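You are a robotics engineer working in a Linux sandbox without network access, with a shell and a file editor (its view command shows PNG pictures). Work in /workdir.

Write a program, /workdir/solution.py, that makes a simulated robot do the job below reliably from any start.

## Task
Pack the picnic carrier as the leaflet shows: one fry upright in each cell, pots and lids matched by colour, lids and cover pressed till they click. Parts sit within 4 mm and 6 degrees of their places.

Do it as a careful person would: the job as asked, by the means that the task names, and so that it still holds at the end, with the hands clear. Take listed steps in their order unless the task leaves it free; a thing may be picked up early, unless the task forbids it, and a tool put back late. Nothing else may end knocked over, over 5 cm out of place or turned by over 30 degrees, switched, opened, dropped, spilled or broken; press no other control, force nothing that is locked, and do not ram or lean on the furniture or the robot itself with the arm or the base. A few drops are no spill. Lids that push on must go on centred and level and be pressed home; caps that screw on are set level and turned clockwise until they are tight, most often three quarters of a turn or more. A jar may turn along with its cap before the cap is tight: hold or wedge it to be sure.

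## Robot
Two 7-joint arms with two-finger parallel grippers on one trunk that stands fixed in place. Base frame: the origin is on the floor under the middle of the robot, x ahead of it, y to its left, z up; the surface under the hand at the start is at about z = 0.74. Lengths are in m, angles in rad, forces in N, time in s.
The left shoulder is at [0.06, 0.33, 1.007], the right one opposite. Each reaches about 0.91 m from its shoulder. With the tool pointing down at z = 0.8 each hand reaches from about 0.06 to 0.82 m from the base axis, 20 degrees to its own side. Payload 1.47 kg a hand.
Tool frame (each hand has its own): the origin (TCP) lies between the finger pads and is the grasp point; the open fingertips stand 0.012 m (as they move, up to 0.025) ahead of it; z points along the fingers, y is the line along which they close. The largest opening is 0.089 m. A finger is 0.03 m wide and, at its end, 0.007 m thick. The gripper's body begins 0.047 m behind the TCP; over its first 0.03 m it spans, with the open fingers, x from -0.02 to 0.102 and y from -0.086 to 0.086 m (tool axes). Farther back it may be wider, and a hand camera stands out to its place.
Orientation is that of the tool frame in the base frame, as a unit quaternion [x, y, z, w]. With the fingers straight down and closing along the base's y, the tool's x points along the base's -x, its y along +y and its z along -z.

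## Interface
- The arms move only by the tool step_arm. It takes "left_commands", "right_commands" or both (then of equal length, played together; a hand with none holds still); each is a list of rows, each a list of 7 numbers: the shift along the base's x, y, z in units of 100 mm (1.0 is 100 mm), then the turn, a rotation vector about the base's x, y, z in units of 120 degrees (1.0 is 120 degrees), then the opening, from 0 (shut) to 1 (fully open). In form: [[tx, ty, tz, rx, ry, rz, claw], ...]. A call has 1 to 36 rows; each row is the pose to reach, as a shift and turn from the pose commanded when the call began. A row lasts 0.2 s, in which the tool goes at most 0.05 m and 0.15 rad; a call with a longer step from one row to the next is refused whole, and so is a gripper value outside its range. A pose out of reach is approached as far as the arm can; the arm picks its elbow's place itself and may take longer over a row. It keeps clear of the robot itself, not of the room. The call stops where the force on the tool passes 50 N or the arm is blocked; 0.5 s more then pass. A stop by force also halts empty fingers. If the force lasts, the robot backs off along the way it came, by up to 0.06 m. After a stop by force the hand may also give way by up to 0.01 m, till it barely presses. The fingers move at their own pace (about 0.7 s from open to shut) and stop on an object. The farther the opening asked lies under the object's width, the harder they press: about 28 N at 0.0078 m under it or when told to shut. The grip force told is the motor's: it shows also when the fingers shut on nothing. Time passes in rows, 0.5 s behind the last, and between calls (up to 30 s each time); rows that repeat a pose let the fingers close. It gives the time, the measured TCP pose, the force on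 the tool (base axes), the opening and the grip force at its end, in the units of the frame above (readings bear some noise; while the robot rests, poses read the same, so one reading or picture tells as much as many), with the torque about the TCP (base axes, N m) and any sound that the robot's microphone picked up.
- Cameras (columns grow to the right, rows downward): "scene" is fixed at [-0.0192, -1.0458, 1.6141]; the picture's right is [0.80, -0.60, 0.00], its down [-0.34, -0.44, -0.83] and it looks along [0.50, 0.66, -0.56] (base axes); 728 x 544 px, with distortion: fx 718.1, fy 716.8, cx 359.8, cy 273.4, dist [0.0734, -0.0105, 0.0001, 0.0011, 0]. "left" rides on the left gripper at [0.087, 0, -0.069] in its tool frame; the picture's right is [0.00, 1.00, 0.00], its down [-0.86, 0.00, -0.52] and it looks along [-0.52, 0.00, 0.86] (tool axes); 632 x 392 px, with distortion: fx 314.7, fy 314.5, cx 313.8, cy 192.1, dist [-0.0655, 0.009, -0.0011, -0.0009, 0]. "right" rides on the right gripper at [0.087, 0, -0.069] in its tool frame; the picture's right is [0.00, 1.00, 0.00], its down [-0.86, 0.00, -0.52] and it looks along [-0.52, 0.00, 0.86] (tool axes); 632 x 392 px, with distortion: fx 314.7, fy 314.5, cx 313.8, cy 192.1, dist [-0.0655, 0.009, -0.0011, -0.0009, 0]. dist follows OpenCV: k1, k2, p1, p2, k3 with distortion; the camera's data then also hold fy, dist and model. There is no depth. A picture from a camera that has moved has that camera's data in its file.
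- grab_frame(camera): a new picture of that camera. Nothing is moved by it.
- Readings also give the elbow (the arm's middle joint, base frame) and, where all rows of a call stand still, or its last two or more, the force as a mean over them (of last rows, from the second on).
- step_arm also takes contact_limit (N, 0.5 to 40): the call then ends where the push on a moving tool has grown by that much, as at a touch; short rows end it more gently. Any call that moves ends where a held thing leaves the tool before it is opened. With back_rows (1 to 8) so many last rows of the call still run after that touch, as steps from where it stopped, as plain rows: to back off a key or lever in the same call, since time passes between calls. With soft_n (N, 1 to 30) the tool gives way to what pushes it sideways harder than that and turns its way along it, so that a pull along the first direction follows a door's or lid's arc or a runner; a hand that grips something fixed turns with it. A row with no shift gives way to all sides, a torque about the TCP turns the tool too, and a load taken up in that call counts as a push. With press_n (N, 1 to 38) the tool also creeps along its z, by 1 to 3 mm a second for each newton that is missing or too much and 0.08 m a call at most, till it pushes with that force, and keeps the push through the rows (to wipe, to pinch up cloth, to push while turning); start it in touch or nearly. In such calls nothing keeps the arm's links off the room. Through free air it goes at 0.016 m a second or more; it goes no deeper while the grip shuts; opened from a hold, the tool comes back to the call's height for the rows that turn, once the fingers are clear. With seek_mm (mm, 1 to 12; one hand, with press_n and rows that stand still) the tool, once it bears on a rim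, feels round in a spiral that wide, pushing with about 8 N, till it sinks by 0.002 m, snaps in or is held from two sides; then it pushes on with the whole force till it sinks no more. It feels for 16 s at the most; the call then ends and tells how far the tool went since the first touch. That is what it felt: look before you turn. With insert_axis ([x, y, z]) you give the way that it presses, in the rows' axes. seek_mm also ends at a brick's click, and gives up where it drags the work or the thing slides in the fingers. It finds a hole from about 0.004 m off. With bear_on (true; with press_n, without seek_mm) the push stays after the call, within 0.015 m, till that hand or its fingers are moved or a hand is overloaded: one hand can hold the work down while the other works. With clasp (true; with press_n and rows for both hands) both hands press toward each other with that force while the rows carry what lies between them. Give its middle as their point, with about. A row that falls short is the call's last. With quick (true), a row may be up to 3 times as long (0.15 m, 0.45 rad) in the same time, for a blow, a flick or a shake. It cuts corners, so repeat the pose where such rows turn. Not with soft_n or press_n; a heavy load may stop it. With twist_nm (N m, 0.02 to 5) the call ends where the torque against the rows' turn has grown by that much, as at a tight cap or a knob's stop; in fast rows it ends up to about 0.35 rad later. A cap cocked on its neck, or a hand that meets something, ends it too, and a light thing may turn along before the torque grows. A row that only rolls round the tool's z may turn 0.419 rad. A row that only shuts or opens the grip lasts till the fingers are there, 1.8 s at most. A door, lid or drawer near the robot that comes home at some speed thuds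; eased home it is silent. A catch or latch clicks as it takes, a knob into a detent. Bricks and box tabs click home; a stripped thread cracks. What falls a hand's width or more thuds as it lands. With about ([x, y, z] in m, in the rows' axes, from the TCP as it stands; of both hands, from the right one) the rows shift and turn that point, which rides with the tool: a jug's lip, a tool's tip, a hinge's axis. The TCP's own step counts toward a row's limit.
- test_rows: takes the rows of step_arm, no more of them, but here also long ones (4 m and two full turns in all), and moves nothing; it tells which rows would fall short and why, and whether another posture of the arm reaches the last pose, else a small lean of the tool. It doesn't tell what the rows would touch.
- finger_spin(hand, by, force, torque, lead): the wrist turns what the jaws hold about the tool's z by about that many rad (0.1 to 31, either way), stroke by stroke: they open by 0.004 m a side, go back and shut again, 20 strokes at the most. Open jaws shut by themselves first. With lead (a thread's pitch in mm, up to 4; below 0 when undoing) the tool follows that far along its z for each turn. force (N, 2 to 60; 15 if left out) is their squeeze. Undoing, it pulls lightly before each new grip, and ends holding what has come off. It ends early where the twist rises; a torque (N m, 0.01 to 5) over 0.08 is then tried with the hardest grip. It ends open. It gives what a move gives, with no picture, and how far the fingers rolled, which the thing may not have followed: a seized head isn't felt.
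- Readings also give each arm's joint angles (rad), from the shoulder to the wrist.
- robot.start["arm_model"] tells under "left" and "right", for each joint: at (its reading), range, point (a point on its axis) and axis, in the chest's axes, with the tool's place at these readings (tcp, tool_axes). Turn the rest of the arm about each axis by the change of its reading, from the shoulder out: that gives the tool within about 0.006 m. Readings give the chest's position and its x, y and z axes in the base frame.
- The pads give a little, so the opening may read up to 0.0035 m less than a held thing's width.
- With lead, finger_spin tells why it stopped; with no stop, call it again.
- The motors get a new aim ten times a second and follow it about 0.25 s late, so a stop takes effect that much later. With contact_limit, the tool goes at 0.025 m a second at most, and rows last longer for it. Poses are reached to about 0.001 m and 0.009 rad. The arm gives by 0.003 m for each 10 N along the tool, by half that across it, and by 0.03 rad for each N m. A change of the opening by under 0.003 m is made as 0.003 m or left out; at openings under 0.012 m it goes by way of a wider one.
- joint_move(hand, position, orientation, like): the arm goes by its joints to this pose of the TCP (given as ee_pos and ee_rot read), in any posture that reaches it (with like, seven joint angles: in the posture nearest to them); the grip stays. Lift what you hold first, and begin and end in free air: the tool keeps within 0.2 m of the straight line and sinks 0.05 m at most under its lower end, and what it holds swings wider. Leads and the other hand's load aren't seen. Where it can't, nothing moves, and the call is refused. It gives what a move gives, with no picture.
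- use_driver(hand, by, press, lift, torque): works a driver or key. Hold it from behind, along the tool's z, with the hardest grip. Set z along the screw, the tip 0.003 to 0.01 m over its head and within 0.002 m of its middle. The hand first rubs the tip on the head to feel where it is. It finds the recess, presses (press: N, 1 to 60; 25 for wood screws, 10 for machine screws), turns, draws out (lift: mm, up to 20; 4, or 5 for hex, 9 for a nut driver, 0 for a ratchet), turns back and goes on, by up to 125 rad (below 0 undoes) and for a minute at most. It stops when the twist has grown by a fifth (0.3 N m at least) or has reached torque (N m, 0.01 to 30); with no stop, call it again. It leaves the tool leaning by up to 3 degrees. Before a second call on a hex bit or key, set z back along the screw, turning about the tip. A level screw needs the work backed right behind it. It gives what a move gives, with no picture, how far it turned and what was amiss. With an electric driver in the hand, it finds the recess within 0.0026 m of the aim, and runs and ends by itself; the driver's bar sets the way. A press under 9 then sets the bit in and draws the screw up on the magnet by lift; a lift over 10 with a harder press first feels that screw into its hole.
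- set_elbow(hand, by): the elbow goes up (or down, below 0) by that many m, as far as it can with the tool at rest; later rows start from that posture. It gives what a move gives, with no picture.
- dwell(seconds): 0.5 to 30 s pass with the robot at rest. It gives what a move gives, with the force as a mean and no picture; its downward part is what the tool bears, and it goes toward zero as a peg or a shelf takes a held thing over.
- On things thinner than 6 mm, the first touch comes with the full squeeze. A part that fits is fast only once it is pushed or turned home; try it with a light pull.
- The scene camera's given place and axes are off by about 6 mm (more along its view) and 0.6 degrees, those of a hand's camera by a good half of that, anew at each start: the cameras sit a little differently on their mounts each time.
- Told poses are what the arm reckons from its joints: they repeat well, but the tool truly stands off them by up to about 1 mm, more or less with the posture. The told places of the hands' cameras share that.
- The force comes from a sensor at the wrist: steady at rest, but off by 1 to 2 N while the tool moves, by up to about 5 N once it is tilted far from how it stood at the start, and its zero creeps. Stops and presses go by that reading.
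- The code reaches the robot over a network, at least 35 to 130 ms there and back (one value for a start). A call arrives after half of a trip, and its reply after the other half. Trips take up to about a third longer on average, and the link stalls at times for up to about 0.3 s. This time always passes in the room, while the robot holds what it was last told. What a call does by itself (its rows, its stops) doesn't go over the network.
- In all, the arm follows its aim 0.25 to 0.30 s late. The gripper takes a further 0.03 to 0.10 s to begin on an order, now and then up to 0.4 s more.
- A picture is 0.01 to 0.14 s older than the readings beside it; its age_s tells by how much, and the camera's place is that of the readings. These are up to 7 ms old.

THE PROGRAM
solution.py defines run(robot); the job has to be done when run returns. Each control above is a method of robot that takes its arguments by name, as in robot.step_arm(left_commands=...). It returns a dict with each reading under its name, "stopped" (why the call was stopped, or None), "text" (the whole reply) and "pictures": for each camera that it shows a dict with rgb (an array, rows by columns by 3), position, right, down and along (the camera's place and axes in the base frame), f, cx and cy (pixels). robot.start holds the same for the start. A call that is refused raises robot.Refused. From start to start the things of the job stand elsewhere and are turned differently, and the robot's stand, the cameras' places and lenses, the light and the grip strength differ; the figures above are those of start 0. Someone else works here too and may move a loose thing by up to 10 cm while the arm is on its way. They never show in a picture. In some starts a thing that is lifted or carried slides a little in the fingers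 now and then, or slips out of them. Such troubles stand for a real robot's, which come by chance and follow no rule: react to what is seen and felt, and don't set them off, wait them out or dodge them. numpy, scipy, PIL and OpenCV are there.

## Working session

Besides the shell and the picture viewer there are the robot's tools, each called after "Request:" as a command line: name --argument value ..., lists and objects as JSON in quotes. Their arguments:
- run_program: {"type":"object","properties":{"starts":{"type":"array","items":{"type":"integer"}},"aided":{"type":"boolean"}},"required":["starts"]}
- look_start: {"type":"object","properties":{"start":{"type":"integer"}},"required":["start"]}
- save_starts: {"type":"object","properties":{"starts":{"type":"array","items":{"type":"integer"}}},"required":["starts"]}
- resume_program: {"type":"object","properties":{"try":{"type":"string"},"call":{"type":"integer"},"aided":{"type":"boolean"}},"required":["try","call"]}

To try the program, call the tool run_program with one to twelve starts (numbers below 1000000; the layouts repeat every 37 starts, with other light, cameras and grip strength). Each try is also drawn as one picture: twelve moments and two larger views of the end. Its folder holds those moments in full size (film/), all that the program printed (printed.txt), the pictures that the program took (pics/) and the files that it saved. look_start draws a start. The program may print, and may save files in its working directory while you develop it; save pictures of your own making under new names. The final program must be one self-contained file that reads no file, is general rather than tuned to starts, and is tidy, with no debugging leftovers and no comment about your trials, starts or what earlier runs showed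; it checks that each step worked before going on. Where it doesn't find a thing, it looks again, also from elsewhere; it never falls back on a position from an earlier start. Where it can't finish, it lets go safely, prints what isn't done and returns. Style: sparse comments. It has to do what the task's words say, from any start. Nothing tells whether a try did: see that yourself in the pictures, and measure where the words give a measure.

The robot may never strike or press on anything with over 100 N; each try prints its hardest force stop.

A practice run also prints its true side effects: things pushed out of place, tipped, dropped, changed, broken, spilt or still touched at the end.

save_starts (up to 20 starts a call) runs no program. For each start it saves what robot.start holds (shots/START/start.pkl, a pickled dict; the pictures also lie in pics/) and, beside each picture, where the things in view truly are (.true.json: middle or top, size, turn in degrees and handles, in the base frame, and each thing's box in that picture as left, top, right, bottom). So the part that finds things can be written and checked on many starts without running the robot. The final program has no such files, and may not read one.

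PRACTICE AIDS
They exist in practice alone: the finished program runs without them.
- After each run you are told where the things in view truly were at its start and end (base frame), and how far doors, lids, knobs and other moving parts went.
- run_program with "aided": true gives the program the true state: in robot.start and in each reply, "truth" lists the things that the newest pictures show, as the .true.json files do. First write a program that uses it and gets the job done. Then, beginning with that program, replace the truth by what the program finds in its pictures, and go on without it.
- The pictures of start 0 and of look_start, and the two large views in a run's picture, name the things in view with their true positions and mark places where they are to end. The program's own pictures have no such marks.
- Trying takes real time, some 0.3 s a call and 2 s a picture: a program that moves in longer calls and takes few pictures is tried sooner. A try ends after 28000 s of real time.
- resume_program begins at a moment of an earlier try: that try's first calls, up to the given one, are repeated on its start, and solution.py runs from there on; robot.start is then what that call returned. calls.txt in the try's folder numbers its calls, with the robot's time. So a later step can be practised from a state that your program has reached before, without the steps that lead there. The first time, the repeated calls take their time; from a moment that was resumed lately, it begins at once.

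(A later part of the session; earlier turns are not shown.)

```bash
cd /workdir && sed -n 22,95p src/20_vision.py; cat src/30_arm.py
```

```text
    """An undistorted picture of a hand's camera."""

    def __init__(self, picture, arm, haze=0.0):
        self.arm, self.opening, self.shade = arm, arm.width, 0.6 if arm.load else 0.0
        self.K = np.array([[picture["f"], 0, picture["cx"]], [0, picture["fy"], picture["cy"]], [0, 0, 1]])
        self.size = picture["rgb"].shape[1::-1]
        maps = cv2.initUndistortRectifyMap(self.K, np.array(picture["dist"], float), None, self.K, self.size, cv2.CV_32F)
        self.rgb = cv2.remap(picture["rgb"], *maps, cv2.INTER_CUBIC, borderMode=cv2.BORDER_REPLICATE)
        if haze:
            self.rgb = np.clip((self.rgb - haze * arm.grey) / (1 - haze), 0, 255).astype(np.uint8)
        self.tool, self.cache = arm.T, {}

    @property
    def T(self):
        return self.tool @ self.arm.camera

    def project(self, points):
        q = apply(inv(self.T), points) @ self.K.T
        return q[..., :2] / np.maximum(q[..., 2:], 1.0)

    def scale(self, point):
        """Pixels per mm at a point."""
        return self.K[0, 0] / max(apply(inv(self.T), point)[2], 30)

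    def lookup(self, image, uv):
        u, v = (np.clip(uv[..., k] + 0.5, 0, self.size[k] - 1).astype(np.int32) for k in (0, 1))
        return image[v, u]

    def sees(self, uv):
        if "free" not in self.cache:
            free = np.zeros(self.size[::-1], np.uint8)
            free[4:-4, 4:-4] = 1
            for piece in gripper(self.opening)[:6]:
                hull = cv2.convexHull(self.project(apply(self.tool, skin(piece, 999))).astype(np.int32))
                cv2.fillConvexPoly(free, hull, 0)
                cv2.polylines(free, [hull], True, 0, 7)
            self.cache["free"] = free > 0
        return self.lookup(self.cache["free"], uv)

    def colour(self, name, blur=0):
        """How well each pixel agrees with a named colour, from 0 to 255."""
        if (name, blur) not in self.cache:
            self.cache[name, blur] = cv2.blur(self.colour(name), (2 * blur + 1,) * 2) if blur else self.classify(name)
        return self.cache[name, blur]

    def classify(self, name):
        if "tone" not in self.cache:
            r, g, b = cv2.split(np.log((cv2.GaussianBlur(self.rgb, (0, 0), 0.8) + np.float32(8)) / (self.arm.grey + 8)))
            self.cache["tone"] = np.array([*cv2.cartToPolar(r - g, g - b, angleInDegrees=True), (r + g + b) / 3], np.float16)
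        saturation, hue, light = self.cache["tone"].astype(np.float32)
        if name == "white":
            match = ramp(saturation, 0.24, 0.12) * ramp(light + self.shade, -0.25, 0.3)
        elif name == "table":
            match = ramp(saturation, 0.2, 0.12) * ramp(light, -0.75, -0.55)
        else:
            middle, width, low, high = COLOURS[name]
            match = (ramp(abs((hue - middle + 180) % 360 - 180), 1.4 * width, 0.7 * width)
                     * ramp(saturation, 0.7 * low, 1.1 * low) * ramp(saturation, 1.15 * high, 0.9 * high))
        return (match * 255).astype(np.uint8)

    def visible(self, points, things):
        seen = self.sees(self.project(points))
        for shape, T in things:
            if seen.any():
                seen[seen] = ~shape.hides(T, points[seen], self.T[:3, 3])
        return seen

    def edges(self, shape, T, others):
        """Visible edge points of a shape with their picture normals, colours, and whether they bound it."""
        points, along = apply(T, shape.lines[:, :3]), shape.lines[:, 3:] @ T[:3, :3].T
        colours, outer = shape.line_colours, np.zeros(len(points), bool)
        if shape.hull is not None:
            cloud = apply(T, shape.hull)
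            uv = self.project(cloud)
# ---------------------------------------------------------------- arms

def tool(x, y, z, yaw, lean=0.0):
    """A tool pose with the camera toward yaw, leaning so that the camera rises."""
    return pose(x, y, z, yaw, -lean) @ pose(roll=180)


class Arm:
    POSTURE = np.array([-0.2, -0.7, 0, 2.4, 0, 1.5, -0.2])

    def __init__(self, robot, side):
        self.robot, self.side, self.sign = robot, side, 1 if side == "left" else -1
        self.shoulder, self.rest = np.array([60.0, 330 * self.sign, 1007]), tool(330, 400 * self.sign, 1060, 0)
        self.grey, self.floor, self.shunned = None, TABLE, []
        self.wish, self.hold, self.clicks = SPAN, 0.0, 0
        self.load = self.grasp = self.origin = None
        self.read(robot.start)
        self.aim = self.T
        self.camera = inv(self.T) @ camera_pose(robot.start["pictures"][side])

    def read(self, reply):
        def get(key):
            return np.array(reply[f"{self.side}_{key}"], float)

        self.T = pose(*get("ee_pos") * 1000)
        self.T[:3, :3] = Rotation.from_quat(get("ee_rot")).as_matrix()
        self.width, self.joints = float(get("opening")) * 1000, get("joint angles")
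        self.stopped, self.force = reply.get("stopped") or "", get("wrist_force")
        self.clicks += any(line.startswith("heard") and ("snap" in line or "click" in line)
                           for line in reply.get("text", "").splitlines())
        if self.load and self.width < 0.45 * self.hold:
            thing, self.load = self.load, None
            thing.lose()
            self.aim = self.T
            raise Trouble(f"the {thing.name} left the fingers")

    def look(self, haze=0.0):
        self.read(self.robot.dwell(seconds=0.5))
        return View(self.robot.grab_frame(camera=self.side)["pictures"][self.side], self, haze)

    def azimuth(self, points):
        return np.arctan2(points[..., 1] - self.shoulder[1], points[..., 0] - self.shoulder[0])

    def slack(self, tools):
        """How much farther the arm could stretch at these tool poses."""
        z = tools[..., :3, 2]
        flange = tools[..., :3, 3] - 246.7 * z - self.shoulder
        along = (flange * z).sum(-1)
        return 648.8 - np.hypot(along, norm(flange - along[..., None] * z, axis=-1) - 76)

    def bearing(self, tools):
        """The camera's bearing from straight outward; the wrist cannot roll through 180 degrees."""
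        x, z = tools[..., :3, 0], tools[..., :3, 2]
        level = x[..., :2] + z[..., :2] * (x[..., 2] / (1 - z[..., 2]))[..., None]
        return (np.arctan2(level[..., 1], level[..., 0]) - self.azimuth(tools[..., :3, 3]) + np.pi) % (2 * np.pi) - np.pi

    def strain(self, tools):
        """How awkward tool poses are; infinite where they are out of reach."""
        slack = np.minimum(self.slack(tools), self.slack(pose(z=45) @ tools) + 4)
        bearing, lean = np.degrees(abs(self.bearing(tools))), np.degrees(np.arccos(np.clip(-tools[:, 2, 2], -1, 1)))
        cost = (lean / 30) ** 2 + (np.maximum(bearing - 100, 0) / 35) ** 2
        cost += (np.maximum(30 - slack, 0) / 15) ** 2 + (np.maximum(slack - 340, 0) / 50) ** 2
        for T in self.shunned:
            near = norm(tools[:, :3, 3] - T[:3, 3], axis=1) < 70
            cost += 4 * near * (norm(tools[:, :3, :3] - T[:3, :3], axis=(1, 2)) < 0.6)
        return np.where((slack > 5) & (slack < 430) & (bearing < 150) & (abs(tools[:, 2, 1]) < 0.45), cost, np.inf)

    def within_reach(self, T, slack=6):
        inward = -np.array([np.cos(self.azimuth(T[:3, 3])), np.sin(self.azimuth(T[:3, 3]))])
        for _ in range(4):
            T = shifted(T, *inward * max(slack - self.slack(T), 0))
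        return T

    def coordinates(self, T):
        """Place, swing of the tool from straight down, and unwound yaw."""
        axis, bearing = np.cross((0, 0, -1), T[:3, 2]), self.bearing(T)
        if T is self.T and abs(bearing) > 2.7:
            bearing += 2 * np.pi * round((self.sign * self.joints[6] - bearing) / (2 * np.pi))
        swing = axis[:2] / max(norm(axis), 1e-9) * np.arctan2(norm(axis), -T[2, 2])
        return np.r_[T[:3, 3], swing, bearing + self.azimuth(T[:3, 3])]

    @staticmethod
    def posed(c):
        T = tool(*c[:3], np.degrees(c[5]))
        T[:3, :3] = rot([c[3], c[4], 0]) @ T[:3, :3]
        return T

    def steps(self, poses, step, turn=0.13):
        """The way through the poses in steps no longer than given."""
        way = [self.coordinates(self.T)]
        for goal in map(self.coordinates, poses):
            change = goal - way[-1]
            count = int(max(norm(change[:3]) / step, (norm(change[3:5]) + abs(change[5])) / turn)) + 1
            way += list(np.linspace(way[-1], goal, count + 1)[1:])
        return [self.posed(c) for c in way[1:]]

    def commands(self, poses):
        rows = [[*(T - self.aim)[:3, 3] / 100, *rotvec(T @ inv(self.aim)) / np.radians(120), self.wish / SPAN] for T in poses]
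        return {f"{self.side}_commands": np.array(rows).tolist()}

    def can(self, *poses):
        """Whether the arm could go through the poses."""
        ways = (self.steps(poses, 40 * k, 0.13 * k) for k in range(1, 30))
        way = next(way for way in ways if len(way) <= 36)
        try:
            return "short" not in self.robot.test_rows(**self.commands(way))["text"]
        except self.robot.Refused:
            return False

    def play(self, poses, **options):
        try:
            self.read(self.robot.step_arm(**self.commands(poses), **options))
        except self.robot.Refused as refusal:
            self.aim = self.T
            raise Trouble(f"move refused: {refusal}") from None
        # Rows count from the commanded pose, which stands off the measured one while the tool pushes.
        push = -self.force @ (poses[-1] - self.T)[:3, 3] / max(gap(poses[-1], self.T, 0), 1)
        self.aim = poses[-1] if push > 4 and not self.stopped else self.T

    def go(self, *poses, step=45.0, touch=None):
        """Move through the poses. With touch (N), stop at a push that strong and return True."""
        way, limit = self.steps(poses, step), {"contact_limit": touch} if touch else {}
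        way += way[-1:] * 2
        while way:
            count = len(way) if len(way) <= 24 else 22
            self.play(way[:count], **limit)
            if "left the tool" in self.stopped:
                way = self.steps(way[np.argmin([gap(T, self.T, 140) for T in way]):], step)
            elif touch and (self.stopped or self.aim is not self.T):
                return True
            elif self.stopped or gap(self.T, way[count - 1], 60) > 9:
                self.shunned.append(way[-1])
                raise Trouble(f"the {self.side} arm did not get there. {self.stopped}")
            else:
                way = way[count:]
        return False

    def grip(self, opening):
        self.wish = min(opening, SPAN)
        self.play([self.aim] * 2)

    @property
    def twisted(self):
        return max(abs(self.joints[2]), abs(self.joints[4])) > 0.7

    def unwind(self):
        """At rest, bring the joints back to their usual posture."""
        if abs(self.joints - self.POSTURE).max() > 0.5:
            place = {"position": (self.rest[:3, 3] / 1000).tolist(),
                     "orientation": Rotation.from_matrix(self.rest[:3, :3]).as_quat().tolist()}
            with suppress(self.robot.Refused):
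                self.read(self.robot.joint_move(hand=self.side, like=self.POSTURE.tolist(), **place))
                self.aim = self.T

    def aiming(self, point, bearing, lean, distance, aside=0):
        """A tool pose whose camera has a point ahead of it."""
        T = tool(0, 0, 0, np.degrees(self.azimuth(np.array(point))) + bearing, lean)
        return self.within_reach(shifted(T, *(point - apply(T @ self.camera, [aside, 0, distance]))), 25)
```

```bash
cd /workdir && cat src/40_plan.py src/50_scene.py
```

```text
# ---------------------------------------------------------------- planning

CORNER, CELLS = np.array([100, -850]), (1100, 1700)


def cells_of(points):
    return tuple(np.clip(points[..., k] - CORNER[k] + 0.5, 0, CELLS[k] - 1).astype(np.int32) for k in (0, 1))


def widen(image, margin):
    for k in range(margin):
        image = cv2.dilate(image, cv2.getStructuringElement(cv2.MORPH_RECT if k % 2 else cv2.MORPH_CROSS, (3, 3)))
    return image


class Relief:
    """Heights of what stands on the table, on a 1 mm grid and widened by several margins."""

    def __init__(self, things, ground):
        height = np.zeros(CELLS, np.float32)
        for chunk in sorted((c for shape, T in things for c in shape.chunks(T)), key=lambda c: c[:, 2].max()):
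            hull = cv2.convexHull(np.round((chunk[:, 1::-1] - CORNER[::-1]) * 8).astype(np.int32))
            cv2.fillConvexPoly(height, hull, chunk[:, 2].max(), shift=3)
        self.maps = {0: np.maximum(height, ground)}
        for last, margin in ((0, 2), (2, 5), (5, 12)):
            self.maps[margin] = widen(self.maps[last], margin - last)

    def rise(self, tools, cloud, margin):
        """How far each tool pose would have to rise for a cloud on the tool to clear everything."""
        points = (tools[..., :3, :3] @ cloud.T).swapaxes(-1, -2) + tools[..., None, :3, 3]
        return (self.maps[margin][cells_of(points)] - points[..., 2]).max(-1)


@cache
def hand(opening, spacing=1):
    """Point clouds of the fingers and of the rest of the hand."""
    parts = gripper(opening)
    return (np.vstack([skin(p, spacing * (6 if k % 3 == 2 else 3)) for k, p in enumerate(parts[:6])]),
            np.vstack([skin(p, spacing * 9) for p in parts[6:]]))


Grips = namedtuple("Grips", "width tools costs")
Spot = namedtuple("Spot", "pose cost seat drop", defaults=(0.0, None, 0.0))
Stop = namedtuple("Stop", "cost tool opening spot")
Plan = namedtuple("Plan", "cost arm width pick place")


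def pinches(shape, width, half, z0, z1, at=np.eye(4), cost=0.0, least=4.0):
    """Grips, in a shape's frame, that close along y on the patch |x| < half, z0 < z < z1 of the frame at."""
    patch = lattice(np.linspace(-half, half, int(half) + 1), [0], np.linspace(z0, z1, int(z1 - z0) + 1))
    weight, depth = apply(inv(at), shape.centre), tip_depth(width)
    tools, costs = [], []
    for pitch in range(0, 360, 15):
        R = pose(pitch=pitch)
        x, _, z = (patch @ R[:3, :3]).T
        wx, _, wz = weight @ R[:3, :3]
        for tip, side in product(z.min() + np.array([4, 5.5, 7, 8.3, 10, 12, 15, 18, 22, 27]), wx + np.arange(-48, 49, 3)):
            inset = np.minimum(tip - z, 15 - abs(x - side))
            if inset.max() > least - 0.01:
                touched = inset > 0
                lever = np.hypot(x[touched].mean() - wx, 0.3 * (z[touched].mean() - wz))
                tools.append(at @ R @ pose(side, 0, tip - depth))
                costs.append(cost + 14 / inset.max() + 4 / np.sqrt(touched.sum() + 1) + (lever / 22) ** 2
                             + (tip - z.min()) / 60 + abs(x[touched].mean() - side) / 20)
    return Grips(width, np.array(tools), np.array(costs))


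@cache
def grips_of(shape):
    across, along = pose(yaw=90), pose(0, 31, 31, roll=90)
    if shape in POTS.values():
        return [pinches(shape, 43.5, 0, 25, 41)]
    if shape in LIDS.values():
        return [pinches(shape, 50.4, 0, 1, 11)]
    if shape in (LONG, SHORT):
        return [pinches(shape, 2.8, shape.half[0], 0, 50)]
    if shape is SHAKER:
        return [pinches(shape, 34, 0, 2, 65)]
    if shape is FRY:
        return [pinches(shape, 19.3, 7.5, 5, 71, least=6.5)]
    if shape is ICE:
        return [pinches(shape, 20.2, 24, 3, 59), pinches(shape, 54, 7, 3, 59, across, 1), pinches(shape, 62, 24, 24, 38, along, 1)]
    if shape is COVER:
        return [pinches(shape, 15.5, 36, 84, 103), pinches(shape, 77, 5, 84, 103, across, 2)]
    walls = [pinches(shape, 5, 47, 5, 50, pose(y=s * 31.8)) for s in (-1, 1)]
    walls += [pinches(shape, 5, 30, 5, 50, pose(x=s * 48.3) @ across, 1) for s in (-1, 1)]
    return [*walls, pinches(shape, 69, 48, 3, 49)]


def pokes(height):
    """Poses of the shut fingers whose lowest edge is 3 mm over a point on the z axis."""
    leans = [(yaw, lean) for yaw in range(0, 360, 30) for lean in (0, 12, 24, 36)]
    tools = [tool(0, 0, height + 3, yaw, lean) @ pose(15 * (lean > 0), 0, -tip_depth(0)) for yaw, lean in leans]
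    return Grips(0.0, np.array(tools), np.array([lean / 12 for _, lean in leans]))


def variants(shape, spots):
    """The spots in all the turns that look alike."""
    return [spot._replace(pose=spot.pose @ twin) for spot in spots for twin in shape.twins]


class Stops:
    """The tool poses at which grips meet a thing at one of several spots; they keep clear of its shape, if given."""

    def __init__(self, arm, shape, grips, spots, relief, gaps):
        self.shape, self.width, self.spots, self.relief, self.gaps = shape, grips.width, spots, relief, gaps
        poses = np.array([spot.pose for spot in spots]).reshape(-1, 4, 4)
        self.grip, self.spot = np.nonzero(grips.tools[:, :3, 2] @ poses[:, 2, :3].T < -0.48)
        self.tools = poses[self.spot] @ grips.tools[self.grip]
        self.costs = arm.strain(self.tools) + np.array([spot.cost for spot in spots])[self.spot]
        self.costs += 0.15 * abs(arm.bearing(self.tools) - arm.bearing(arm.T))
        for cloud, margin in zip(hand(round(self.width), 99), (0, 5)):
            fine = np.isfinite(self.costs)
            self.costs[fine] += np.where(relief.rise(self.tools[fine], cloud, margin) > -1.5 - margin, np.inf, 0)
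        self.bounds = np.full(len(grips.tools), np.inf)
        np.minimum.at(self.bounds, self.grip, self.costs)

    def crowding(self, T, at, opening):
        fingers, body = hand(round(opening))
        fingers = np.vstack([fingers, hand(round(self.width), 2)[0]])
        if self.relief.rise(T, fingers, 0) > -1.5 or self.relief.rise(T, body, 5) > -5:
            return np.inf
        whole = np.vstack([*hand(round(opening), 2), hand(round(self.width) + 3, 2)[0] + (0, 0, 1.5)])
        above = T[:3, 3] + 1e6 * (at[:3, 2] if at[2, 2] > 0.9 else UP)
        if self.shape and self.shape.hides(at, apply(T, whole), above, clear=True).any():
            return np.inf
        return np.dot([self.relief.rise(T, fingers, 2) > -1.5, self.relief.rise(T, fingers, 5) > -1.5,
                       self.relief.rise(T, body, 12) > -12], [2, 0.6, 1.2])

    def best(self, grip):
        best = Stop(np.inf, None, None, None)
        for i in sorted(np.nonzero((self.grip == grip) & np.isfinite(self.costs))[0], key=self.costs.__getitem__):
            for k, spare in enumerate(self.gaps):
                if self.costs[i] + k < best.cost:
                    opening, spot = float(np.clip(self.width + spare, 13 * (spare > 0), SPAN)), self.spots[self.spot[i]]
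                    cost = self.costs[i] + k + self.crowding(self.tools[i], spot.pose, opening)
                    best = Stop(cost, self.tools[i], opening, spot) if cost < best.cost else best
        return best


WIDE, NARROW = (15, 9), (9, 5)


def best_plan(arms, shape, starts, goals, relief):
    """The best way to take a shape at one of the starts to one of the goals; arms maps each arm to a cost."""
    trials, best = [], Plan(np.inf, None, None, None, None)
    starts, goals = variants(shape, starts), variants(shape, goals)
    for arm, grips in product(arms, grips_of(shape)):
        pick = Stops(arm, shape, grips, starts, relief, WIDE)
        usable = np.nonzero(np.isfinite(pick.bounds))[0]
        place = Stops(arm, shape, Grips(grips.width, grips.tools[usable], None), goals, relief, NARROW)
        trials += [(cost + pick.bounds[g] + place.bounds[k], cost, arm, pick, g, place, k)
                   for k, (g, cost) in enumerate(zip(usable, grips.costs[usable] + arms[arm]))]
    for bound, cost, arm, pick, g, place, k in sorted(trials, key=lambda t: t[0])[:1200]:
        if bound >= best.cost:
            break
        last = place.best(k)
        first = pick.best(g) if cost + pick.bounds[g] + last.cost < best.cost else None
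        if first and cost + first.cost + last.cost < best.cost:
            best = Plan(cost + first.cost + last.cost, arm, pick.width, first, last)
    return best


def route(arm, goal, relief, cloud, cruise):
    """Poses on an arch over everything between the tool and its goal, with the cloud no lower than cruise midway."""
    start, end = arm.coordinates(arm.T), arm.coordinates(goal)
    length = norm(end[:2] - start[:2])
    share = np.linspace(0, 1, int(max(length / 20, (abs(end[5] - start[5]) + norm(end[3:5] - start[3:5])) / 0.12)) + 2)
    tools = np.array([arm.posed(start + (end - start) * s) for s in share])
    for _ in range(3):
        low = np.array([apply(T, cloud)[:, 2].min() for T in tools])
        midway = np.where(np.minimum(share, 1 - share) * length > 70, cruise - low, 0)
        need = tools[:, 2, 3] + np.maximum.reduce([relief.rise(tools, cloud, 12) + 12, midway, 0 * low])
        tools[:, 2, 3] = arch(need)
        tools = np.array([arm.within_reach(T, 4) for T in tools])
    return [*tools, goal]


def arch(heights):
    """The lowest concave curve over the heights."""
    out, index = heights.copy(), np.arange(len(heights))
    for i, j in combinations(index, 2):
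        out[i:j] = np.maximum(out[i:j], np.interp(index[i:j], (i, j), heights[[i, j]]))
    return out


# ---------------------------------------------------------------- the things on the table

WORKSPACE = 300, 1020, -650, 650
FOUND = 0.45


class Thing:
    """A thing whose pose is kept relative to what carries it; seats are its places in its home's frame."""

    def __init__(self, name, shape, home=None, seats=(), entry=26, drops=(0,)):
        self.name, self.shape, self.home, self.seats, self.entry, self.drops = name, shape, home, seats, entry, drops
        self.carrier = self.local = self.seat = self.last = None

    @property
    def T(self):
        if self.carrier is None:
            return self.local
        return None if (T := self.carrier.T) is None else T @ self.local

    @property
    def centre(self):
        return apply(self.T, self.shape.centre)

    def put(self, T, carrier=None, seat=None):
        self.carrier, self.local, self.seat = carrier, T if carrier is None else inv(carrier.T) @ T, seat

    def lose(self):
        self.last = self.last if self.T is None else self.centre
        self.put(None)

    def astray(self):
        """Whether a fry stands too far from the middle of its cell, or too much turned."""
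        off = inv(self.seats[self.seat]) @ self.local
        return norm(off[:2, 3]) > 2.9 or abs((np.degrees(np.arctan2(off[1, 0], off[0, 0])) + 45) % 90 - 45) > 5

    def rides(self, other):
        return self is other or isinstance(self.carrier, Thing) and self.carrier.rides(other)


def around(point, reach):
    return point[0] - reach, point[0] + reach, point[1] - reach, point[1] + reach


class Scene:
    """Where everything is, as far as the pictures tell."""

    def __init__(self):
        self.base, self.leaflet = Thing("base", BASE), Thing("leaflet", LEAFLET)
        self.tray, self.rack = Thing("tray", TRAY), Thing("rack", RACK)
        self.pots = [Thing(f"{c} pot", POTS[c], self.base, [pose(x, 37, 6)]) for c, x in RINGS.items()]
        self.lids = [Thing(f"{c} lid", LIDS[c], pot, [pose(z=34)], 14, [3]) for c, pot in zip(RINGS, self.pots)]
        self.shaker = Thing("shaker", SHAKER, self.base, [pose(53.5, -40.5, 6)])
        self.ice = Thing("ice pack", ICE, self.base, [pose(53.5, -3.5, 6)])
        self.holder = Thing("holder", HOLDER, self.base, [pose(-30, -27.5, 6)])
        self.long = Thing("long divider", LONG, self.holder, [pose(z=4)], 52)
        grooves = [pose(x, 0, 4, 90) for x in (-16.5, 16.5)]
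        self.shorts = [Thing("short divider", SHORT, self.holder, grooves, 56, [10, 14, 18]) for _ in grooves]
        cells = [pose(x, y, 4) for x in (0, -33, 33) for y in (-16.5, 16.5)]
        self.fries = [Thing("fry", FRY, self.holder, cells, 57, [0, 4, 8]) for _ in cells]
        self.cover = Thing("cover", COVER, self.base, [pose(z=16)], 19, [2])
        self.parts = [*self.pots, *self.lids, self.shaker, self.ice, self.holder, self.long, *self.shorts,
                      *self.fries, self.cover]
        self.things = [self.base, self.leaflet, self.tray, self.rack, *self.parts]
        self.floor = TABLE
        self.bare = self.clutter = np.zeros(CELLS, bool)

    def others(self, thing=None):
        """Shapes and poses of everything but a thing and what it carries."""
        return [(t.shape, t.T) for t in self.things if t.T is not None and not t.rides(thing)]

    def model(self, thing):
        """A thing's shape with what sits firmly in it, and the loose things that it carries."""
        riders = [t for t in self.parts if t is not thing and t.T is not None and t.rides(thing)]
        firm = [t for t in riders if t.shape not in (FRY, LONG, SHORT)]
        shape = thing.shape.joined([(t.shape, inv(thing.T) @ t.T) for t in firm]) if firm else thing.shape
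        return shape, [(t.shape, t.T) for t in riders if t not in firm]

    def relief(self, without=None):
        return Relief(self.others(without), np.float32(self.floor) + np.float32(100) * self.clutter)

    def find(self, thing, views, area, rests=None, floor=0.0, loose=False, beat=0.0):
        """Search an area for a thing; returns how well it was seen, or 0 if no better than beat."""
        stances = [thing.shape.resting(rest, self.floor + floor) for rest in rests or thing.shape.rests[:1]]
        T, q = search(self.model(thing)[0], views, self.others(thing), area, stances, loose, self.bare)
        if q < max(beat, 0.52 if thing is self.base else 0.36 if thing is self.cover else FOUND):
            return 0.0
        thing.put(T)
        return q

    def relocate(self, thing, views, area):
        """Search for a thing that may have fallen, onto the table, onto something else or into its place."""
        q = self.find(thing, views, area, thing.shape.rests)
        for floor in (10, 25, 50) if q < 0.7 else ():
            q = self.find(thing, views, around(thing.last, 130), thing.shape.rests, floor, True, q + 0.05) or q
        places = [(spot.pose, thing.home, spot.seat) for spot in self.goals(thing, [0])]
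        places += [(spot.pose, self.rack, None) for spot in self.slots(thing)]
        for place, carrier, seat in places:
            spread = freedom((3, 3, 4), (5, 5, 5 if thing.shape.spin else 0))
            T, better = fit(thing.shape, place, best_views(thing.shape, place, views), self.others(thing), spread)
            if better > max(q, FOUND):
                q = better
                thing.put(T, carrier, seat if apart(thing.shape, T, place) < 7 else None)
        return q

    def find_all(self, views):
        """Look for everything that has no pose yet; returns what is still missing."""
        for thing in (self.leaflet, self.cover, self.tray, self.holder, self.rack, self.ice, self.shaker,
                      *self.pots, *self.lids):
            if thing.T is None:
                self.find(thing, views, WORKSPACE)
        for fry in self.fries if self.tray.T is not None else ():
            if fry.T is None and self.find(fry, views, around(self.tray.centre, 115), floor=12.5):
                fry.put(fry.T, self.tray)
        if self.long.T is None and self.rack.T is not None:
            def support(T):
                at = T @ pose(0, 40, 6)
                return fit(LONG, at, best_views(LONG, at, views), self.others(), freedom((0.3, 2, 1), (0, 0, 1), at))[1]

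            self.rack.put(max((self.rack.T @ twin for twin in RACK.twins), key=support))
            for divider, y in zip((self.long, *self.shorts), (40, 0, -40)):
                divider.put(self.rack.T @ pose(0, y, 6), self.rack)
        return [thing for thing in self.things if thing.T is None]

    def chart(self, views):
        """Map the bare table top, and what stands on it without being part of the job."""
        xs, ys = (CORNER[k] + np.arange(2, CELLS[k], 4) for k in (0, 1))
        grid = np.stack(np.meshgrid(xs, ys, self.floor, indexing="ij"), -1)[:, :, 0]
        plain = np.zeros(grid.shape[:2], bool)
        for view in views:
            uv = view.project(grid)
            plain |= (view.lookup(view.colour("table", 1), uv) > 128) & view.sees(uv)
        known = widen(Relief(self.others(), np.float32(0)).maps[12][2::4, 2::4], 5) > 0
        deep = np.nonzero(plain[:, abs(ys - self.base.T[1, 3]) < 300].mean(1) > 0.2)[0]
        wide = np.nonzero(plain[deep].mean(0) > 0.2)[0]
        top = np.zeros(plain.shape, np.uint8)
        top[deep[0] + 2:deep[-1], wide[0] + 2:wide[-1] - 2] = 1
        bare = top * cv2.morphologyEx((plain | known).astype(np.uint8), cv2.MORPH_CLOSE, np.ones((3, 3)))
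        clutter = cv2.morphologyEx(top - bare, cv2.MORPH_OPEN, np.ones((7, 7)))
        self.bare, self.clutter = (np.kron(m, np.ones((4, 4), np.uint8)) > 0 for m in (bare, clutter))

    def refit(self, thing, views, shift=6.0, turn=4.0, least=0.8 * FOUND):
        """Adjust a thing's pose to the pictures; returns how well they show it there, or 0."""
        (shape, loose), start = self.model(thing), thing.shape.levelled(thing.T)
        if thing.carrier is self.rack:
            start, spread = thing.T, freedom((3, 2, 0.5), (3, 0, 2), thing.T)
        elif thing.seat is not None:
            spread = freedom((shift, shift, 0), (0, 0, turn))
        elif start is None:
            start, spread = thing.T, freedom(shift, 2 * turn)
        else:
            spread = freedom((shift, shift, 0.8), (0.3, 0.3, turn))
            if abs(apply(start, shape.corners)[:, 2].min() - self.floor) < 4:
                start = shape.resting(start, self.floor)
        T, q = fit(shape, thing.T if start is None else start, views, self.others(thing) + loose, spread)
        if q < least:
            return 0.0
        thing.put(T, thing.carrier, thing.seat)
        return q

    def stands(self, fry, view):
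        """Refit a fry to a picture from straight above; returns whether it shows the fry standing."""
        foot, others, eye = pose(*fry.centre - 38 * UP), self.others(fry), view.T[:3, 3]
        T, q = max((fit(end, foot @ twin, [view], others, freedom((6, 6, 0), (0, 0, 14)))
                    for end in FRY_ENDS for twin in end.twins), key=lambda found: found[1])
        beside = eye + (apply(T, circle(15.5, 75)) - eye) * 1.14
        spill = view.lookup(view.colour("gold", 1), view.project(beside)) * view.visible(beside, others)
        if q < 0.5 or spill.mean() > 0.22 * 255:
            return False
        fry.put(T, fry.carrier, fry.seat)
        return True

    def shown(self, thing, views):
        """The largest share of a thing's outline that one of the pictures should show."""
        points = apply(thing.T, thing.shape.corners[thing.shape.corners[:, 2] > 2])
        return max(view.visible(points, self.others(thing)).mean() for view in views)

    def follow(self, thing, views):
        """Refit a thing, or find where it has been moved to; returns how well it was seen, or 0."""
        q = self.refit(thing, views)
        if q > 0.52:
            return q
        height = apply(thing.T, thing.shape.corners)[:, 2].min() - self.floor
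        axes = [2] if not thing.shape.spin else [0, 1, 2]
        rest = max(thing.shape.rests, key=lambda rest: -norm(rest[2, axes] - thing.T[2, axes]))
        for floor in [height, 0] if height > 4 else [0]:
            q = self.find(thing, views, around(thing.centre, 125), [rest], floor, beat=q + 0.1) or q
        return q

    def update(self, views, point, reach=230):
        """Bring the things that stand on the table near a point up to date."""
        for thing in self.things:
            if thing.carrier is None and thing.T is not None and thing is not self.leaflet:
                if norm(thing.centre[:2] - point[:2]) < reach and self.shown(thing, views) > 0.7:
                    self.follow(thing, views)

    def starts(self, thing):
        """Where a thing can be gripped; a divider in its rack gives way by tilting."""
        if thing.carrier is not self.rack:
            return [Spot(thing.T)]
        return [Spot(thing.T @ pose(z=44, roll=tilt) @ pose(z=-44), 3 * (tilt != 0) + (tilt / 5) ** 2)
                for tilt in range(-24, 25, 4)]

    def goals(self, thing, drops=None):
        """Where a thing may be let go in its home; the inner cells are best filled first."""
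        taken = [other.seat for other in self.parts if other is not thing and other.seats is thing.seats]
        return [Spot(thing.home.T @ seat @ pose(z=drop), 0.08 * (drop - thing.drops[0]) + 0.8 * (k > 1), k, drop)
                for k, seat in enumerate(thing.seats) if k not in taken for drop in drops or thing.drops]

    def slots(self, thing):
        """The places in the rack that are free for a thing."""
        slots = [self.rack.T @ pose(0, y, 6) for y in (-40, 0, 40)] if thing.shape in (LONG, SHORT) else []
        return [Spot(T) for T in slots if not intrudes(thing.shape, T, self.others(thing), RACK)]

    def parking(self, thing):
        """Where a thing can be put down and gripped anew."""
        if thing.shape in (LONG, SHORT):
            return self.slots(thing)
        free = self.bare & (self.relief(thing).maps[0] < self.floor + 1)
        room = cv2.distanceTransform(free.astype(np.uint8), cv2.DIST_L2, 5)[::10, ::10] - norm(thing.shape.half[:2])
        xs, ys = np.meshgrid(*(CORNER[k] + np.arange(0, CELLS[k], 10) for k in (0, 1)), indexing="ij")
        spots = []
        for x, y in (thing.T[:2, 3], (500, 0)):
            merit = np.minimum(room, 70) - 0.15 * np.hypot(xs - x, ys - y) - 1e3 * (room < 14)
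            i = np.unravel_index(merit.argmax(), merit.shape)
            for rest in thing.shape.rests if merit[i] > -500 else ():
                for yaw in range(0, 360, 45) if thing.shape.spin or abs(rest[2, 2]) < 0.5 else [0]:
                    T = thing.shape.resting(pose(yaw=yaw) @ rest, self.floor)
                    spots.append(Spot(shifted(T, *(np.array([xs[i], ys[i]]) - apply(T, thing.shape.centre)[:2]))))
        return spots
```

```bash
cd /workdir && cat src/60_job.py
```

```text
# ---------------------------------------------------------------- the job

def cloud_of(arm):
    """Points on the hand and on what it holds, in the tool frame."""
    cloud = [*hand(round(arm.width), 2), hand(round(arm.width if arm.load else arm.wish), 2)[0]]
    if arm.load:
        low, high = arm.load.shape.centre - arm.load.shape.half, arm.load.shape.centre + arm.load.shape.half
        box = [(low[0], high[0], low[1], high[1], z) for z in (low[2], high[2])]
        cloud.append(apply(arm.load.local, skin(box, 9)))
    return np.vstack(cloud)


def over(T, other):
    """T at the height of another pose."""
    return shifted(T, z=other[2, 3] - T[2, 3])


class Job(Scene):
    def __init__(self, robot):
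        super().__init__()
        self.arms = [Arm(robot, "left"), Arm(robot, "right")]
        self.active = None

    # moving

    def use(self, arm):
        if self.active is not arm:
            self.park()
        self.active, self.floor = arm, arm.floor

    def handy(self, point):
        """Put the arm to use that is best placed to look at a point."""
        arm = min(self.arms, key=lambda a: (not a.load, norm(point - a.shoulder) - 80 * (a is self.active)))
        self.use(arm)
        return arm

    def park(self):
        if arm := self.active:
            try:
                self.travel(arm, arm.rest)
            except Trouble as trouble:
                print(trouble)
            arm.unwind()
            self.active = None

    def retreat(self):
        """Get clear after a mishap."""
        if arm := self.active:
            with suppress(Trouble):
                self.back_off(arm, min(25, self.floor + 250 - arm.T[2, 3]))
            if arm.twisted:
                self.park()

    def clear_of(self, arm, T):
        """The pose T, raised until the hand and its load are clear of everything."""
        relief = self.relief(arm.load)
        for _ in range(2):
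            T = arm.within_reach(shifted(T, z=max(relief.rise(T, cloud_of(arm), 12) + 12, 0)), 4)
        return T

    def travel(self, arm, goal):
        """Rise clear of everything and move over it to a clear pose at or above the goal."""
        start = self.clear_of(arm, arm.T)
        if start[2, 3] > arm.T[2, 3] + 2:
            arm.go(arm.within_reach(shifted(arm.T, z=min(40, start[2, 3] - arm.T[2, 3])), 2), start, step=20)
        goal, cruise = self.clear_of(arm, goal), self.floor + (20 if arm.load else 115)
        if gap(arm.T, goal) > 3:
            arm.go(*route(arm, goal, self.relief(arm.load), cloud_of(arm), cruise), step=30 if arm.load else 45)

    def descend(self, arm, T, touch, slow=6):
        """Go straight down to T until something is touched; returns how far short of T the tool stopped."""
        height = max(arm.T[2, 3] - T[2, 3], 0)
        if gap(arm.T, over(T, arm.T)) > 3:
            arm.go(arm.within_reach(over(T, arm.T), 1), step=20)
        heights = [height, *np.arange(height, slow, -5), *np.arange(min(slow, height), 0, -2), 0]
        arm.go(*(arm.within_reach(shifted(T, z=h), 1) for h in heights), step=8, touch=touch)
        return arm.T[2, 3] - T[2, 3]

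    def back_off(self, arm, height):
        arm.go(arm.within_reach(shifted(arm.T, z=height), 1), step=12)

    # looking

    def look(self, arm):
        """A picture, without the haze of the clear cover once that lies between the camera and the base."""
        return arm.look(0.35 * (self.cover.carrier is not None))

    def sweep_table(self, shift=0):
        self.park()
        views = []
        for arm in self.arms:
            for x, y in (540, 380), (720, 350), (720, 40), (540, 70):
                T = tool(0, 0, 0, 0, 31)
                point = np.array([x - shift, (y + 2 * shift) * arm.sign, TABLE])
                arm.go(arm.within_reach(shifted(T, *(point - apply(T @ arm.camera, [0, 0, 410])))))
                views.append(arm.look())
            arm.grey = table_grey(views[-4:]) if arm.grey is None else arm.grey
            arm.go(arm.rest)
            arm.unwind()
        return views

    def survey(self):
        for arm in self.arms[::-1]:
            arm.go(shifted(arm.T, z=max(1050 - arm.T[2, 3], 0)), arm.rest)
            arm.unwind()
        views = self.sweep_table()
        if not self.find(self.base, views, WORKSPACE):
            views += self.sweep_table(50)
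            if not self.find(self.base, views, WORKSPACE):
                raise Trouble("the base is not to be seen")
        self.find(self.leaflet, views, WORKSPACE)
        for arm in self.arms:
            self.use(arm)
            close = []
            for bearing, lean, distance, aside in ((110, 0, 250, 70), (20, 20, 300, -120), (0, 10, 300, 120),
                                                   (-80, 0, 230, -60), (-145, 0, 280, 0)):
                self.travel(arm, arm.aiming(self.base.centre, arm.sign * bearing, lean, distance, arm.sign * aside))
                close.append(arm.look())
            T, _ = calibrate(arm, close, self.base.T, [])
            self.base.put(T)
            arm.floor = T[2, 3]
        for view in views:
            view.cache.clear()
        self.floor = np.mean([arm.floor for arm in self.arms])
        self.find(self.leaflet, views, WORKSPACE)
        if self.find_all(views):
            views += self.sweep_table(50)
            for thing in self.find_all(views):
                thing.last = self.base.centre
        self.chart(views)

    def circle(self, point, distance=280):
        """Pictures of a point from three sides."""
        arm, views = self.handy(point), []
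        for bearing in sorted((-100, 0, 100), reverse=bool(arm.bearing(arm.T) > 0)):
            self.travel(arm, arm.aiming(np.r_[point[:2], self.floor + 20], bearing, 0 if bearing else 5, distance))
            views.append(self.look(arm))
        return views

    def recover(self, thing):
        """Find a thing that is not where it was thought to be."""
        for wide in False, True:
            views = self.sweep_table() if wide else self.circle(thing.last)
            self.update(views, thing.last)
            if self.relocate(thing, views, WORKSPACE if wide else around(thing.last, 190)):
                return
        raise Trouble(f"the {thing.name} is not to be seen")

    def check_home(self, thing, view):
        """Refit what a thing is to go into."""
        if not self.follow(self.base, [view]):
            if not self.follow(self.base, self.circle(self.base.centre, 330)):
                raise Trouble("the base is not to be seen")
        elif thing.home is not self.base:
            self.refit(thing.home, [view], 1.2, 1.2, 0.7)

    def check_upright(self, fry, arm):
        """Whether a fry is seen standing, from straight above."""
        for bearing in 0, 30, -30:
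            centre = fry.centre
            T = tool(0, 0, 0, np.degrees(arm.azimuth(centre)) + bearing, 20)
            self.travel(arm, shifted(T, *centre + 185 * UP - (T @ arm.camera)[:3, 3]))
            view = arm.look()
            if fry.seat is not None:
                self.check_home(fry, view)
            if norm(fry.centre - centre) < 10 and self.stands(fry, view):
                return True
        return False

    def check_grip(self, arm, view):
        """Refit the held thing, which may have slid in the fingers; returns whether it is seen there."""
        def refit(*spread):
            return fit(thing.shape, start, [view], self.others(thing), freedom(*spread))

        thing, start = arm.load, arm.T @ arm.grasp
        if thing.shape is FRY:
            T, q = refit((0.5, 0.5, 4), (4, 0, 0), start, apply(start, FRY.centre) - apply(arm.T, (0, 0, 20)))
        else:
            T, q = refit((1.3, 0.6, 1.3), (0.6, 1.5, 0.6), arm.T)
            slid, better = refit((12, 0.6, 12), (0.6, 22, 0.6), arm.T) if q < 0.7 else (T, q)
            if better > max(q + 0.22, 0.45):
                T, q, arm.grasp = slid, better, inv(arm.T) @ slid
        thing.put(T if q > 0.3 else start, arm)
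        return q > 0.3 or thing.shape is not FRY

    # handling

    def choose(self, thing):
        """The best way to move a thing: home if it can be, else to where it can be gripped anew."""
        arms = {arm: 0.8 * (arm is not self.active) for arm in self.arms}
        relief, starts, goals = self.relief(thing), self.starts(thing), self.goals(thing)
        best = best_plan(arms, thing.shape, starts, goals, relief)
        least = best.cost - 8
        for spot in self.parking(thing) if least > 10 else ():
            there = best_plan(arms, thing.shape, starts, [spot], relief)
            if there.cost < least and apart(thing.shape, spot.pose, thing.T) > 15:
                onward = best_plan(arms, thing.shape, [spot], goals, relief).cost
                aimless = 100 + angle(spot.pose[:3, 2], goals[0].pose[:3, 2]) + 20 * RANDOM.random()
                if there.cost + min(onward, aimless) < least:
                    best, least = there, there.cost + min(onward, aimless)
        if best.arm is None:
            raise Trouble(f"no grip on the {thing.name}")
        return best

    @staticmethod
    def vantage(thing, T):
        """A pose behind a grip from which the camera sees the thing well."""
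        if T[2, 0] < -0.1 or T[2, 0] > 0.6:
            T = tool(*thing.centre, np.degrees(np.arctan2(T[1, 0], T[0, 0])), 30 * (T[2, 0] > 0))
        return T @ pose(z=apply(inv(T), thing.centre)[2] - 55 - 1.1 * thing.shape.radius)

    def study(self, thing, arm, vantage):
        """Look at a thing from close by; returns whether it was where it was thought to be."""
        views, before = [], thing.T
        if thing.shape is FRY and abs(before[2, 2]) > 0.98 and self.check_upright(thing, arm):
            return True
        if thing.shape in (LONG, SHORT):
            self.travel(arm, min((vantage @ pose(y=y) for y in (-75, 75)), key=lambda T: -arm.slack(T)))
            views.append(arm.look())
        self.travel(arm, vantage)
        views.append(arm.look())
        self.update(views, arm.T[:3, 3])
        if thing.seat is not None:
            self.check_home(thing, views[-1])
        elif not self.follow(thing, views):
            thing.lose()
            raise Trouble(f"the {thing.name} is not where it was")
        return apart(thing.shape, before, thing.T) < 12

    def take(self, thing, choose):
        """Look at a thing and grip it by the plan that choose gives."""
        seen = None
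        for attempt in range(8):
            plan = choose(thing)
            arm, pick, place = plan.arm, plan.pick.tool, plan.place.tool
            if attempt == 0 and arm.twisted:
                self.park()
            self.use(arm)
            vantage, lifted, lowering = (arm.within_reach(T, 4) for T in (
                self.vantage(thing, pick), shifted(pick, z=60), shifted(place, z=60)))
            if not arm.can(vantage, lifted, pick, lifted, lowering, place):
                arm.shunned.append(place if arm.can(vantage, lifted, pick) else pick)
                if arm.twisted:
                    self.park()
                continue
            arm.wish = plan.pick.opening
            if seen is arm:
                break
            seen = arm if self.study(thing, arm, vantage) else None
        else:
            raise Trouble(f"no way to the {thing.name}")
        self.travel(arm, pick)
        if self.descend(arm, pick, 5, 2) > 2:
            arm.shunned.append(pick)
            raise Trouble(f"something is in the way of the {thing.name}")
        arm.grip(0)
        if not max(plan.width - 4.5, 0.45 * plan.width) < arm.width < plan.width + 4.5:
            arm.grip(plan.pick.opening)
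            arm.shunned.append(pick)
            raise Trouble(f"the grip on the {thing.name} missed")
        return plan

    def lift(self, thing):
        """Pick a thing up; returns the spot that it is meant for."""
        plan = self.take(thing, self.choose)
        arm, leaving = plan.arm, plan.pick.spot.pose[:3, 2] if thing.carrier is self.rack else UP
        arm.load, arm.hold, arm.origin = thing, plan.width, plan.pick
        arm.grasp = inv(plan.pick.tool) @ plan.pick.spot.pose
        thing.put(arm.T @ arm.grasp, arm)
        arm.go(arm.within_reach(shifted(arm.T, *16 * leaving), 1), step=8)
        return plan.place.spot

    def placing(self, arm, spots):
        """How to bring the held thing to one of the spots, or just over it, with the grip as it is."""
        grips, relief = Grips(arm.width, inv(arm.load.local)[None], None), self.relief(arm.load)
        for z in 0, 2, 4, 7:
            raised = [spot._replace(pose=shifted(spot.pose, z=z), drop=spot.drop + z) for spot in spots]
            if (stop := Stops(arm, None, grips, raised, relief, NARROW).best(0)).tool is not None:
                break
        return stop

    def release(self, arm, opening, T, carrier=None, seat=None):
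        thing, arm.load = arm.load, None
        thing.put(T, carrier, seat)
        arm.grip(opening)

    def set_down(self, arm, spot=None):
        """Put the held thing down: at the given spot, else at a free one, else where it came from."""
        thing = arm.load
        stop = self.placing(arm, [spot] if spot else [])
        if stop.tool is None:
            stop = self.placing(arm, variants(thing.shape, self.parking(thing)))
        stop = arm.origin if stop.tool is None else stop
        self.travel(arm, stop.tool)
        self.descend(arm, shifted(stop.tool, z=-6), 3, 14)
        T = shifted(stop.spot.pose, z=-stop.spot.drop)
        self.release(arm, stop.opening, T, self.rack if thing.shape in (LONG, SHORT) else None)

    def hover(self, arm, checked):
        """Bring the held thing just over its place, by sight; returns the stop there, or None."""
        thing = arm.load
        stop = self.placing(arm, variants(thing.shape, self.goals(thing)))
        for _ in range(6):
            if stop.tool is None:
                break
            local = inv(thing.home.T) @ stop.spot.pose
            if gap(arm.T, over(stop.tool, arm.T), 100) > 8:
                self.travel(arm, stop.tool)
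            entry = shifted(stop.tool, z=thing.entry - stop.spot.drop)
            if arm.T[2, 3] > entry[2, 3] + 12 and checked:
                self.descend(arm, entry, 5, 0)
            view = self.look(arm)
            if not self.check_grip(arm, view):
                break
            self.check_home(thing, view)
            stop, checked = self.placing(arm, [stop.spot._replace(pose=thing.home.T @ local)]), True
            if stop.tool is None:
                stop = self.placing(arm, variants(thing.shape, self.goals(thing)))
            elif gap(arm.T, over(stop.tool, arm.T), 100) < 8 and arm.T[2, 3] < entry[2, 3] + 14:
                return stop
        return None

    def insert(self, arm):
        """Bring the held thing home; returns whether it went in."""
        thing = arm.load
        tries = (0, 0), (0, 0), (1.5, 0), (-1.5, 0), (0, 1.5), (0, -1.5), (3.2, 0), (-3.2, 0)
        for k, (x, y) in enumerate(tries[:1 if thing.shape is FRY else None]):
            if (stop := self.hover(arm, k > 0)) is None:
                break
            across, drop = stop.tool[:2, 1], stop.spot.drop
            target = shifted(stop.tool, *(y * across + x * across[::-1] * (-1, 1)), -3)
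            short = self.descend(arm, target, 4) - 3
            if short + drop < np.clip(thing.entry - 15, 7, 30) or short < 2:
                self.release(arm, stop.opening, shifted(stop.spot.pose, z=-drop), thing.home, stop.spot.seat)
                return True
            self.back_off(arm, max(thing.entry - drop - short, 6))
        return False

    def move(self, thing):
        """Carry a thing home, or to where it can be gripped anew; returns whether it is home."""
        spot = None if thing.carrier in self.arms else self.lift(thing)
        self.use(thing.carrier)
        for arm in self.arms:
            arm.clicks = 0
        if spot and spot.seat is None:
            self.set_down(self.active, spot)
        elif not self.insert(self.active):
            self.set_down(self.active)
        return thing.seat is not None

    def press(self, thing, force):
        """Press on the middle of a thing's top; returns how far above its seat it stayed, roughly."""
        grips = pokes(thing.shape.centre[2] + thing.shape.half[2])
        relief, spots, stops = self.relief(thing), variants(thing.shape, [Spot(thing.T)]), []
        for arm in self.arms:
            options = Stops(arm, thing.shape, grips, spots, relief, [0])
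            stops += [(options.best(g), grips.costs[g] + 6 * (arm is not self.active), arm)
                      for g in np.argsort(options.bounds + grips.costs)[:6]]
        stop, _, arm = min(stops, key=lambda s: s[0].cost + s[1])
        if stop.tool is None:
            raise Trouble(f"the {thing.name} cannot be reached")
        self.use(arm)
        self.travel(arm, shifted(stop.tool, z=thing.drops[-1] + 8))
        arm.grip(0)
        self.descend(arm, shifted(stop.tool, z=-6 - force), force, force + 10)
        proud = arm.T[2, 3] - stop.tool[2, 3] + 3
        arm.go(arm.within_reach(shifted(stop.tool, z=10), 1), step=10)
        return proud

    def fasten(self, thing):
        """Press a thing home if it needs that; returns whether it is."""
        if thing.shape is SHORT:
            return any(self.press(thing, force) < 2.5 for force in (6, 14))
        for force in (24, 34) if thing in (*self.lids, self.cover) else ():
            self.press(thing, force)
            if any(arm.clicks for arm in self.arms):
                break
        else:
            return thing not in (*self.lids, self.cover)
        return True

    def inspect(self, thing):
        """Whether pictures show a thing at its seat."""
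        arm = self.active or self.handy(thing.centre)
        if thing.shape is FRY:
            return self.check_upright(thing, arm)
        self.travel(arm, self.vantage(thing, arm.T))
        view = self.look(arm)
        self.check_home(thing, view)
        if self.refit(thing, [view], 2, 2):
            return True
        views = self.circle(thing.centre, 220)
        return self.follow(self.base, views) and self.refit(thing, views, 2, 2, 0.25)

    def pack(self, thing):
        """Bring a thing home, whatever state it is in; returns whether that worked."""
        for _ in range(12):
            try:
                if thing.T is None:
                    self.recover(thing)
                if thing.seat is None and not self.move(thing):
                    continue
                if self.fasten(thing) and self.inspect(thing):
                    return True
                thing.lose()
                raise Trouble(f"the {thing.name} does not sit right")
            except Trouble as trouble:
                print(trouble)
                self.retreat()
        return False

    def straighten(self, fry):
        """Set a fry anew while it stands off the middle of its cell; returns whether it is still packed."""
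        for _ in range(2):
            if not fry.astray():
                break
            try:
                self.move(fry)
            except Trouble as trouble:
                print(trouble)
                self.retreat()
            if not self.pack(fry):
                return False
        return True

    def draw_near(self):
        """Slide the carrier by its holder toward the arm that serves the rack, if it is at the end of its reach."""
        def slack(point):
            return arm.slack(tool(*point[:2], self.floor + 140, 0))

        def choose(holder):
            plan = best_plan({a: 0 for a in self.arms}, HOLDER, [Spot(holder.T)], [Spot(holder.T)], self.relief(holder))
            if plan.arm is None:
                raise Trouble("no grip on the holder")
            return plan

        arm = min(self.arms, key=lambda a: norm(self.long.centre - a.shoulder))
        centre = self.holder.centre
        if slack(centre) > 12:
            return
        rim = apply(self.base.T, pieces(outline(91, 72, 0), 6)[:, :3])
        taken = ~self.bare | (self.relief(self.base).maps[12] > self.floor + 1)
        shifts = [length * np.array([np.cos(a), np.sin(a), 0]) for length in range(20, 260, 10)
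                  for a in arm.azimuth(centre) + np.pi + np.radians(np.arange(-75, 76, 15))]
        shifts = [s for s in shifts
                  if all(taken[cells_of(rim + s * k)].sum() <= taken[cells_of(rim)].sum() for k in np.linspace(0, 1, 15))]
        if shifts:
            shift = max(shifts, key=lambda s: min(slack(centre + s), 45) - 0.1 * norm(s))
            arm = self.take(self.holder, choose).arm
            start = arm.T
            arm.go(shifted(start, *shift), step=5, touch=18)
            self.base.put(shifted(self.base.T, *(arm.T - start)[:3, 3]))
            arm.grip(arm.width + 10)
            self.inspect(self.holder)

    def work(self):
        """Pack the parts in the leaflet's order; returns those that are not done."""
        todo = list(self.parts)
        try:
            self.survey()
            while todo:
                if todo[0] is self.long:
                    self.draw_near()
                if todo[0].shape is FRY:
                    todo[:-1] = sorted(todo[:-1], key=lambda fry: np.inf if fry.T is None else fry.centre[0])
                if todo[0] is self.cover and not all(self.pack(fry) and self.straighten(fry) for fry in self.fries):
                    break
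                if not self.pack(todo[0]) or todo[0].shape is FRY and not self.straighten(todo[0]):
                    break
                todo.pop(0)
        except Trouble as trouble:
            print(trouble)
        for arm in self.arms:
            if arm.load:
                self.use(arm)
                with suppress(Trouble):
                    self.set_down(arm)
        self.park()
        return todo


def run(robot):
    left = Job(robot).work()
    print("not done: " + ", ".join(thing.name for thing in left) if left else "the carrier is packed")
```

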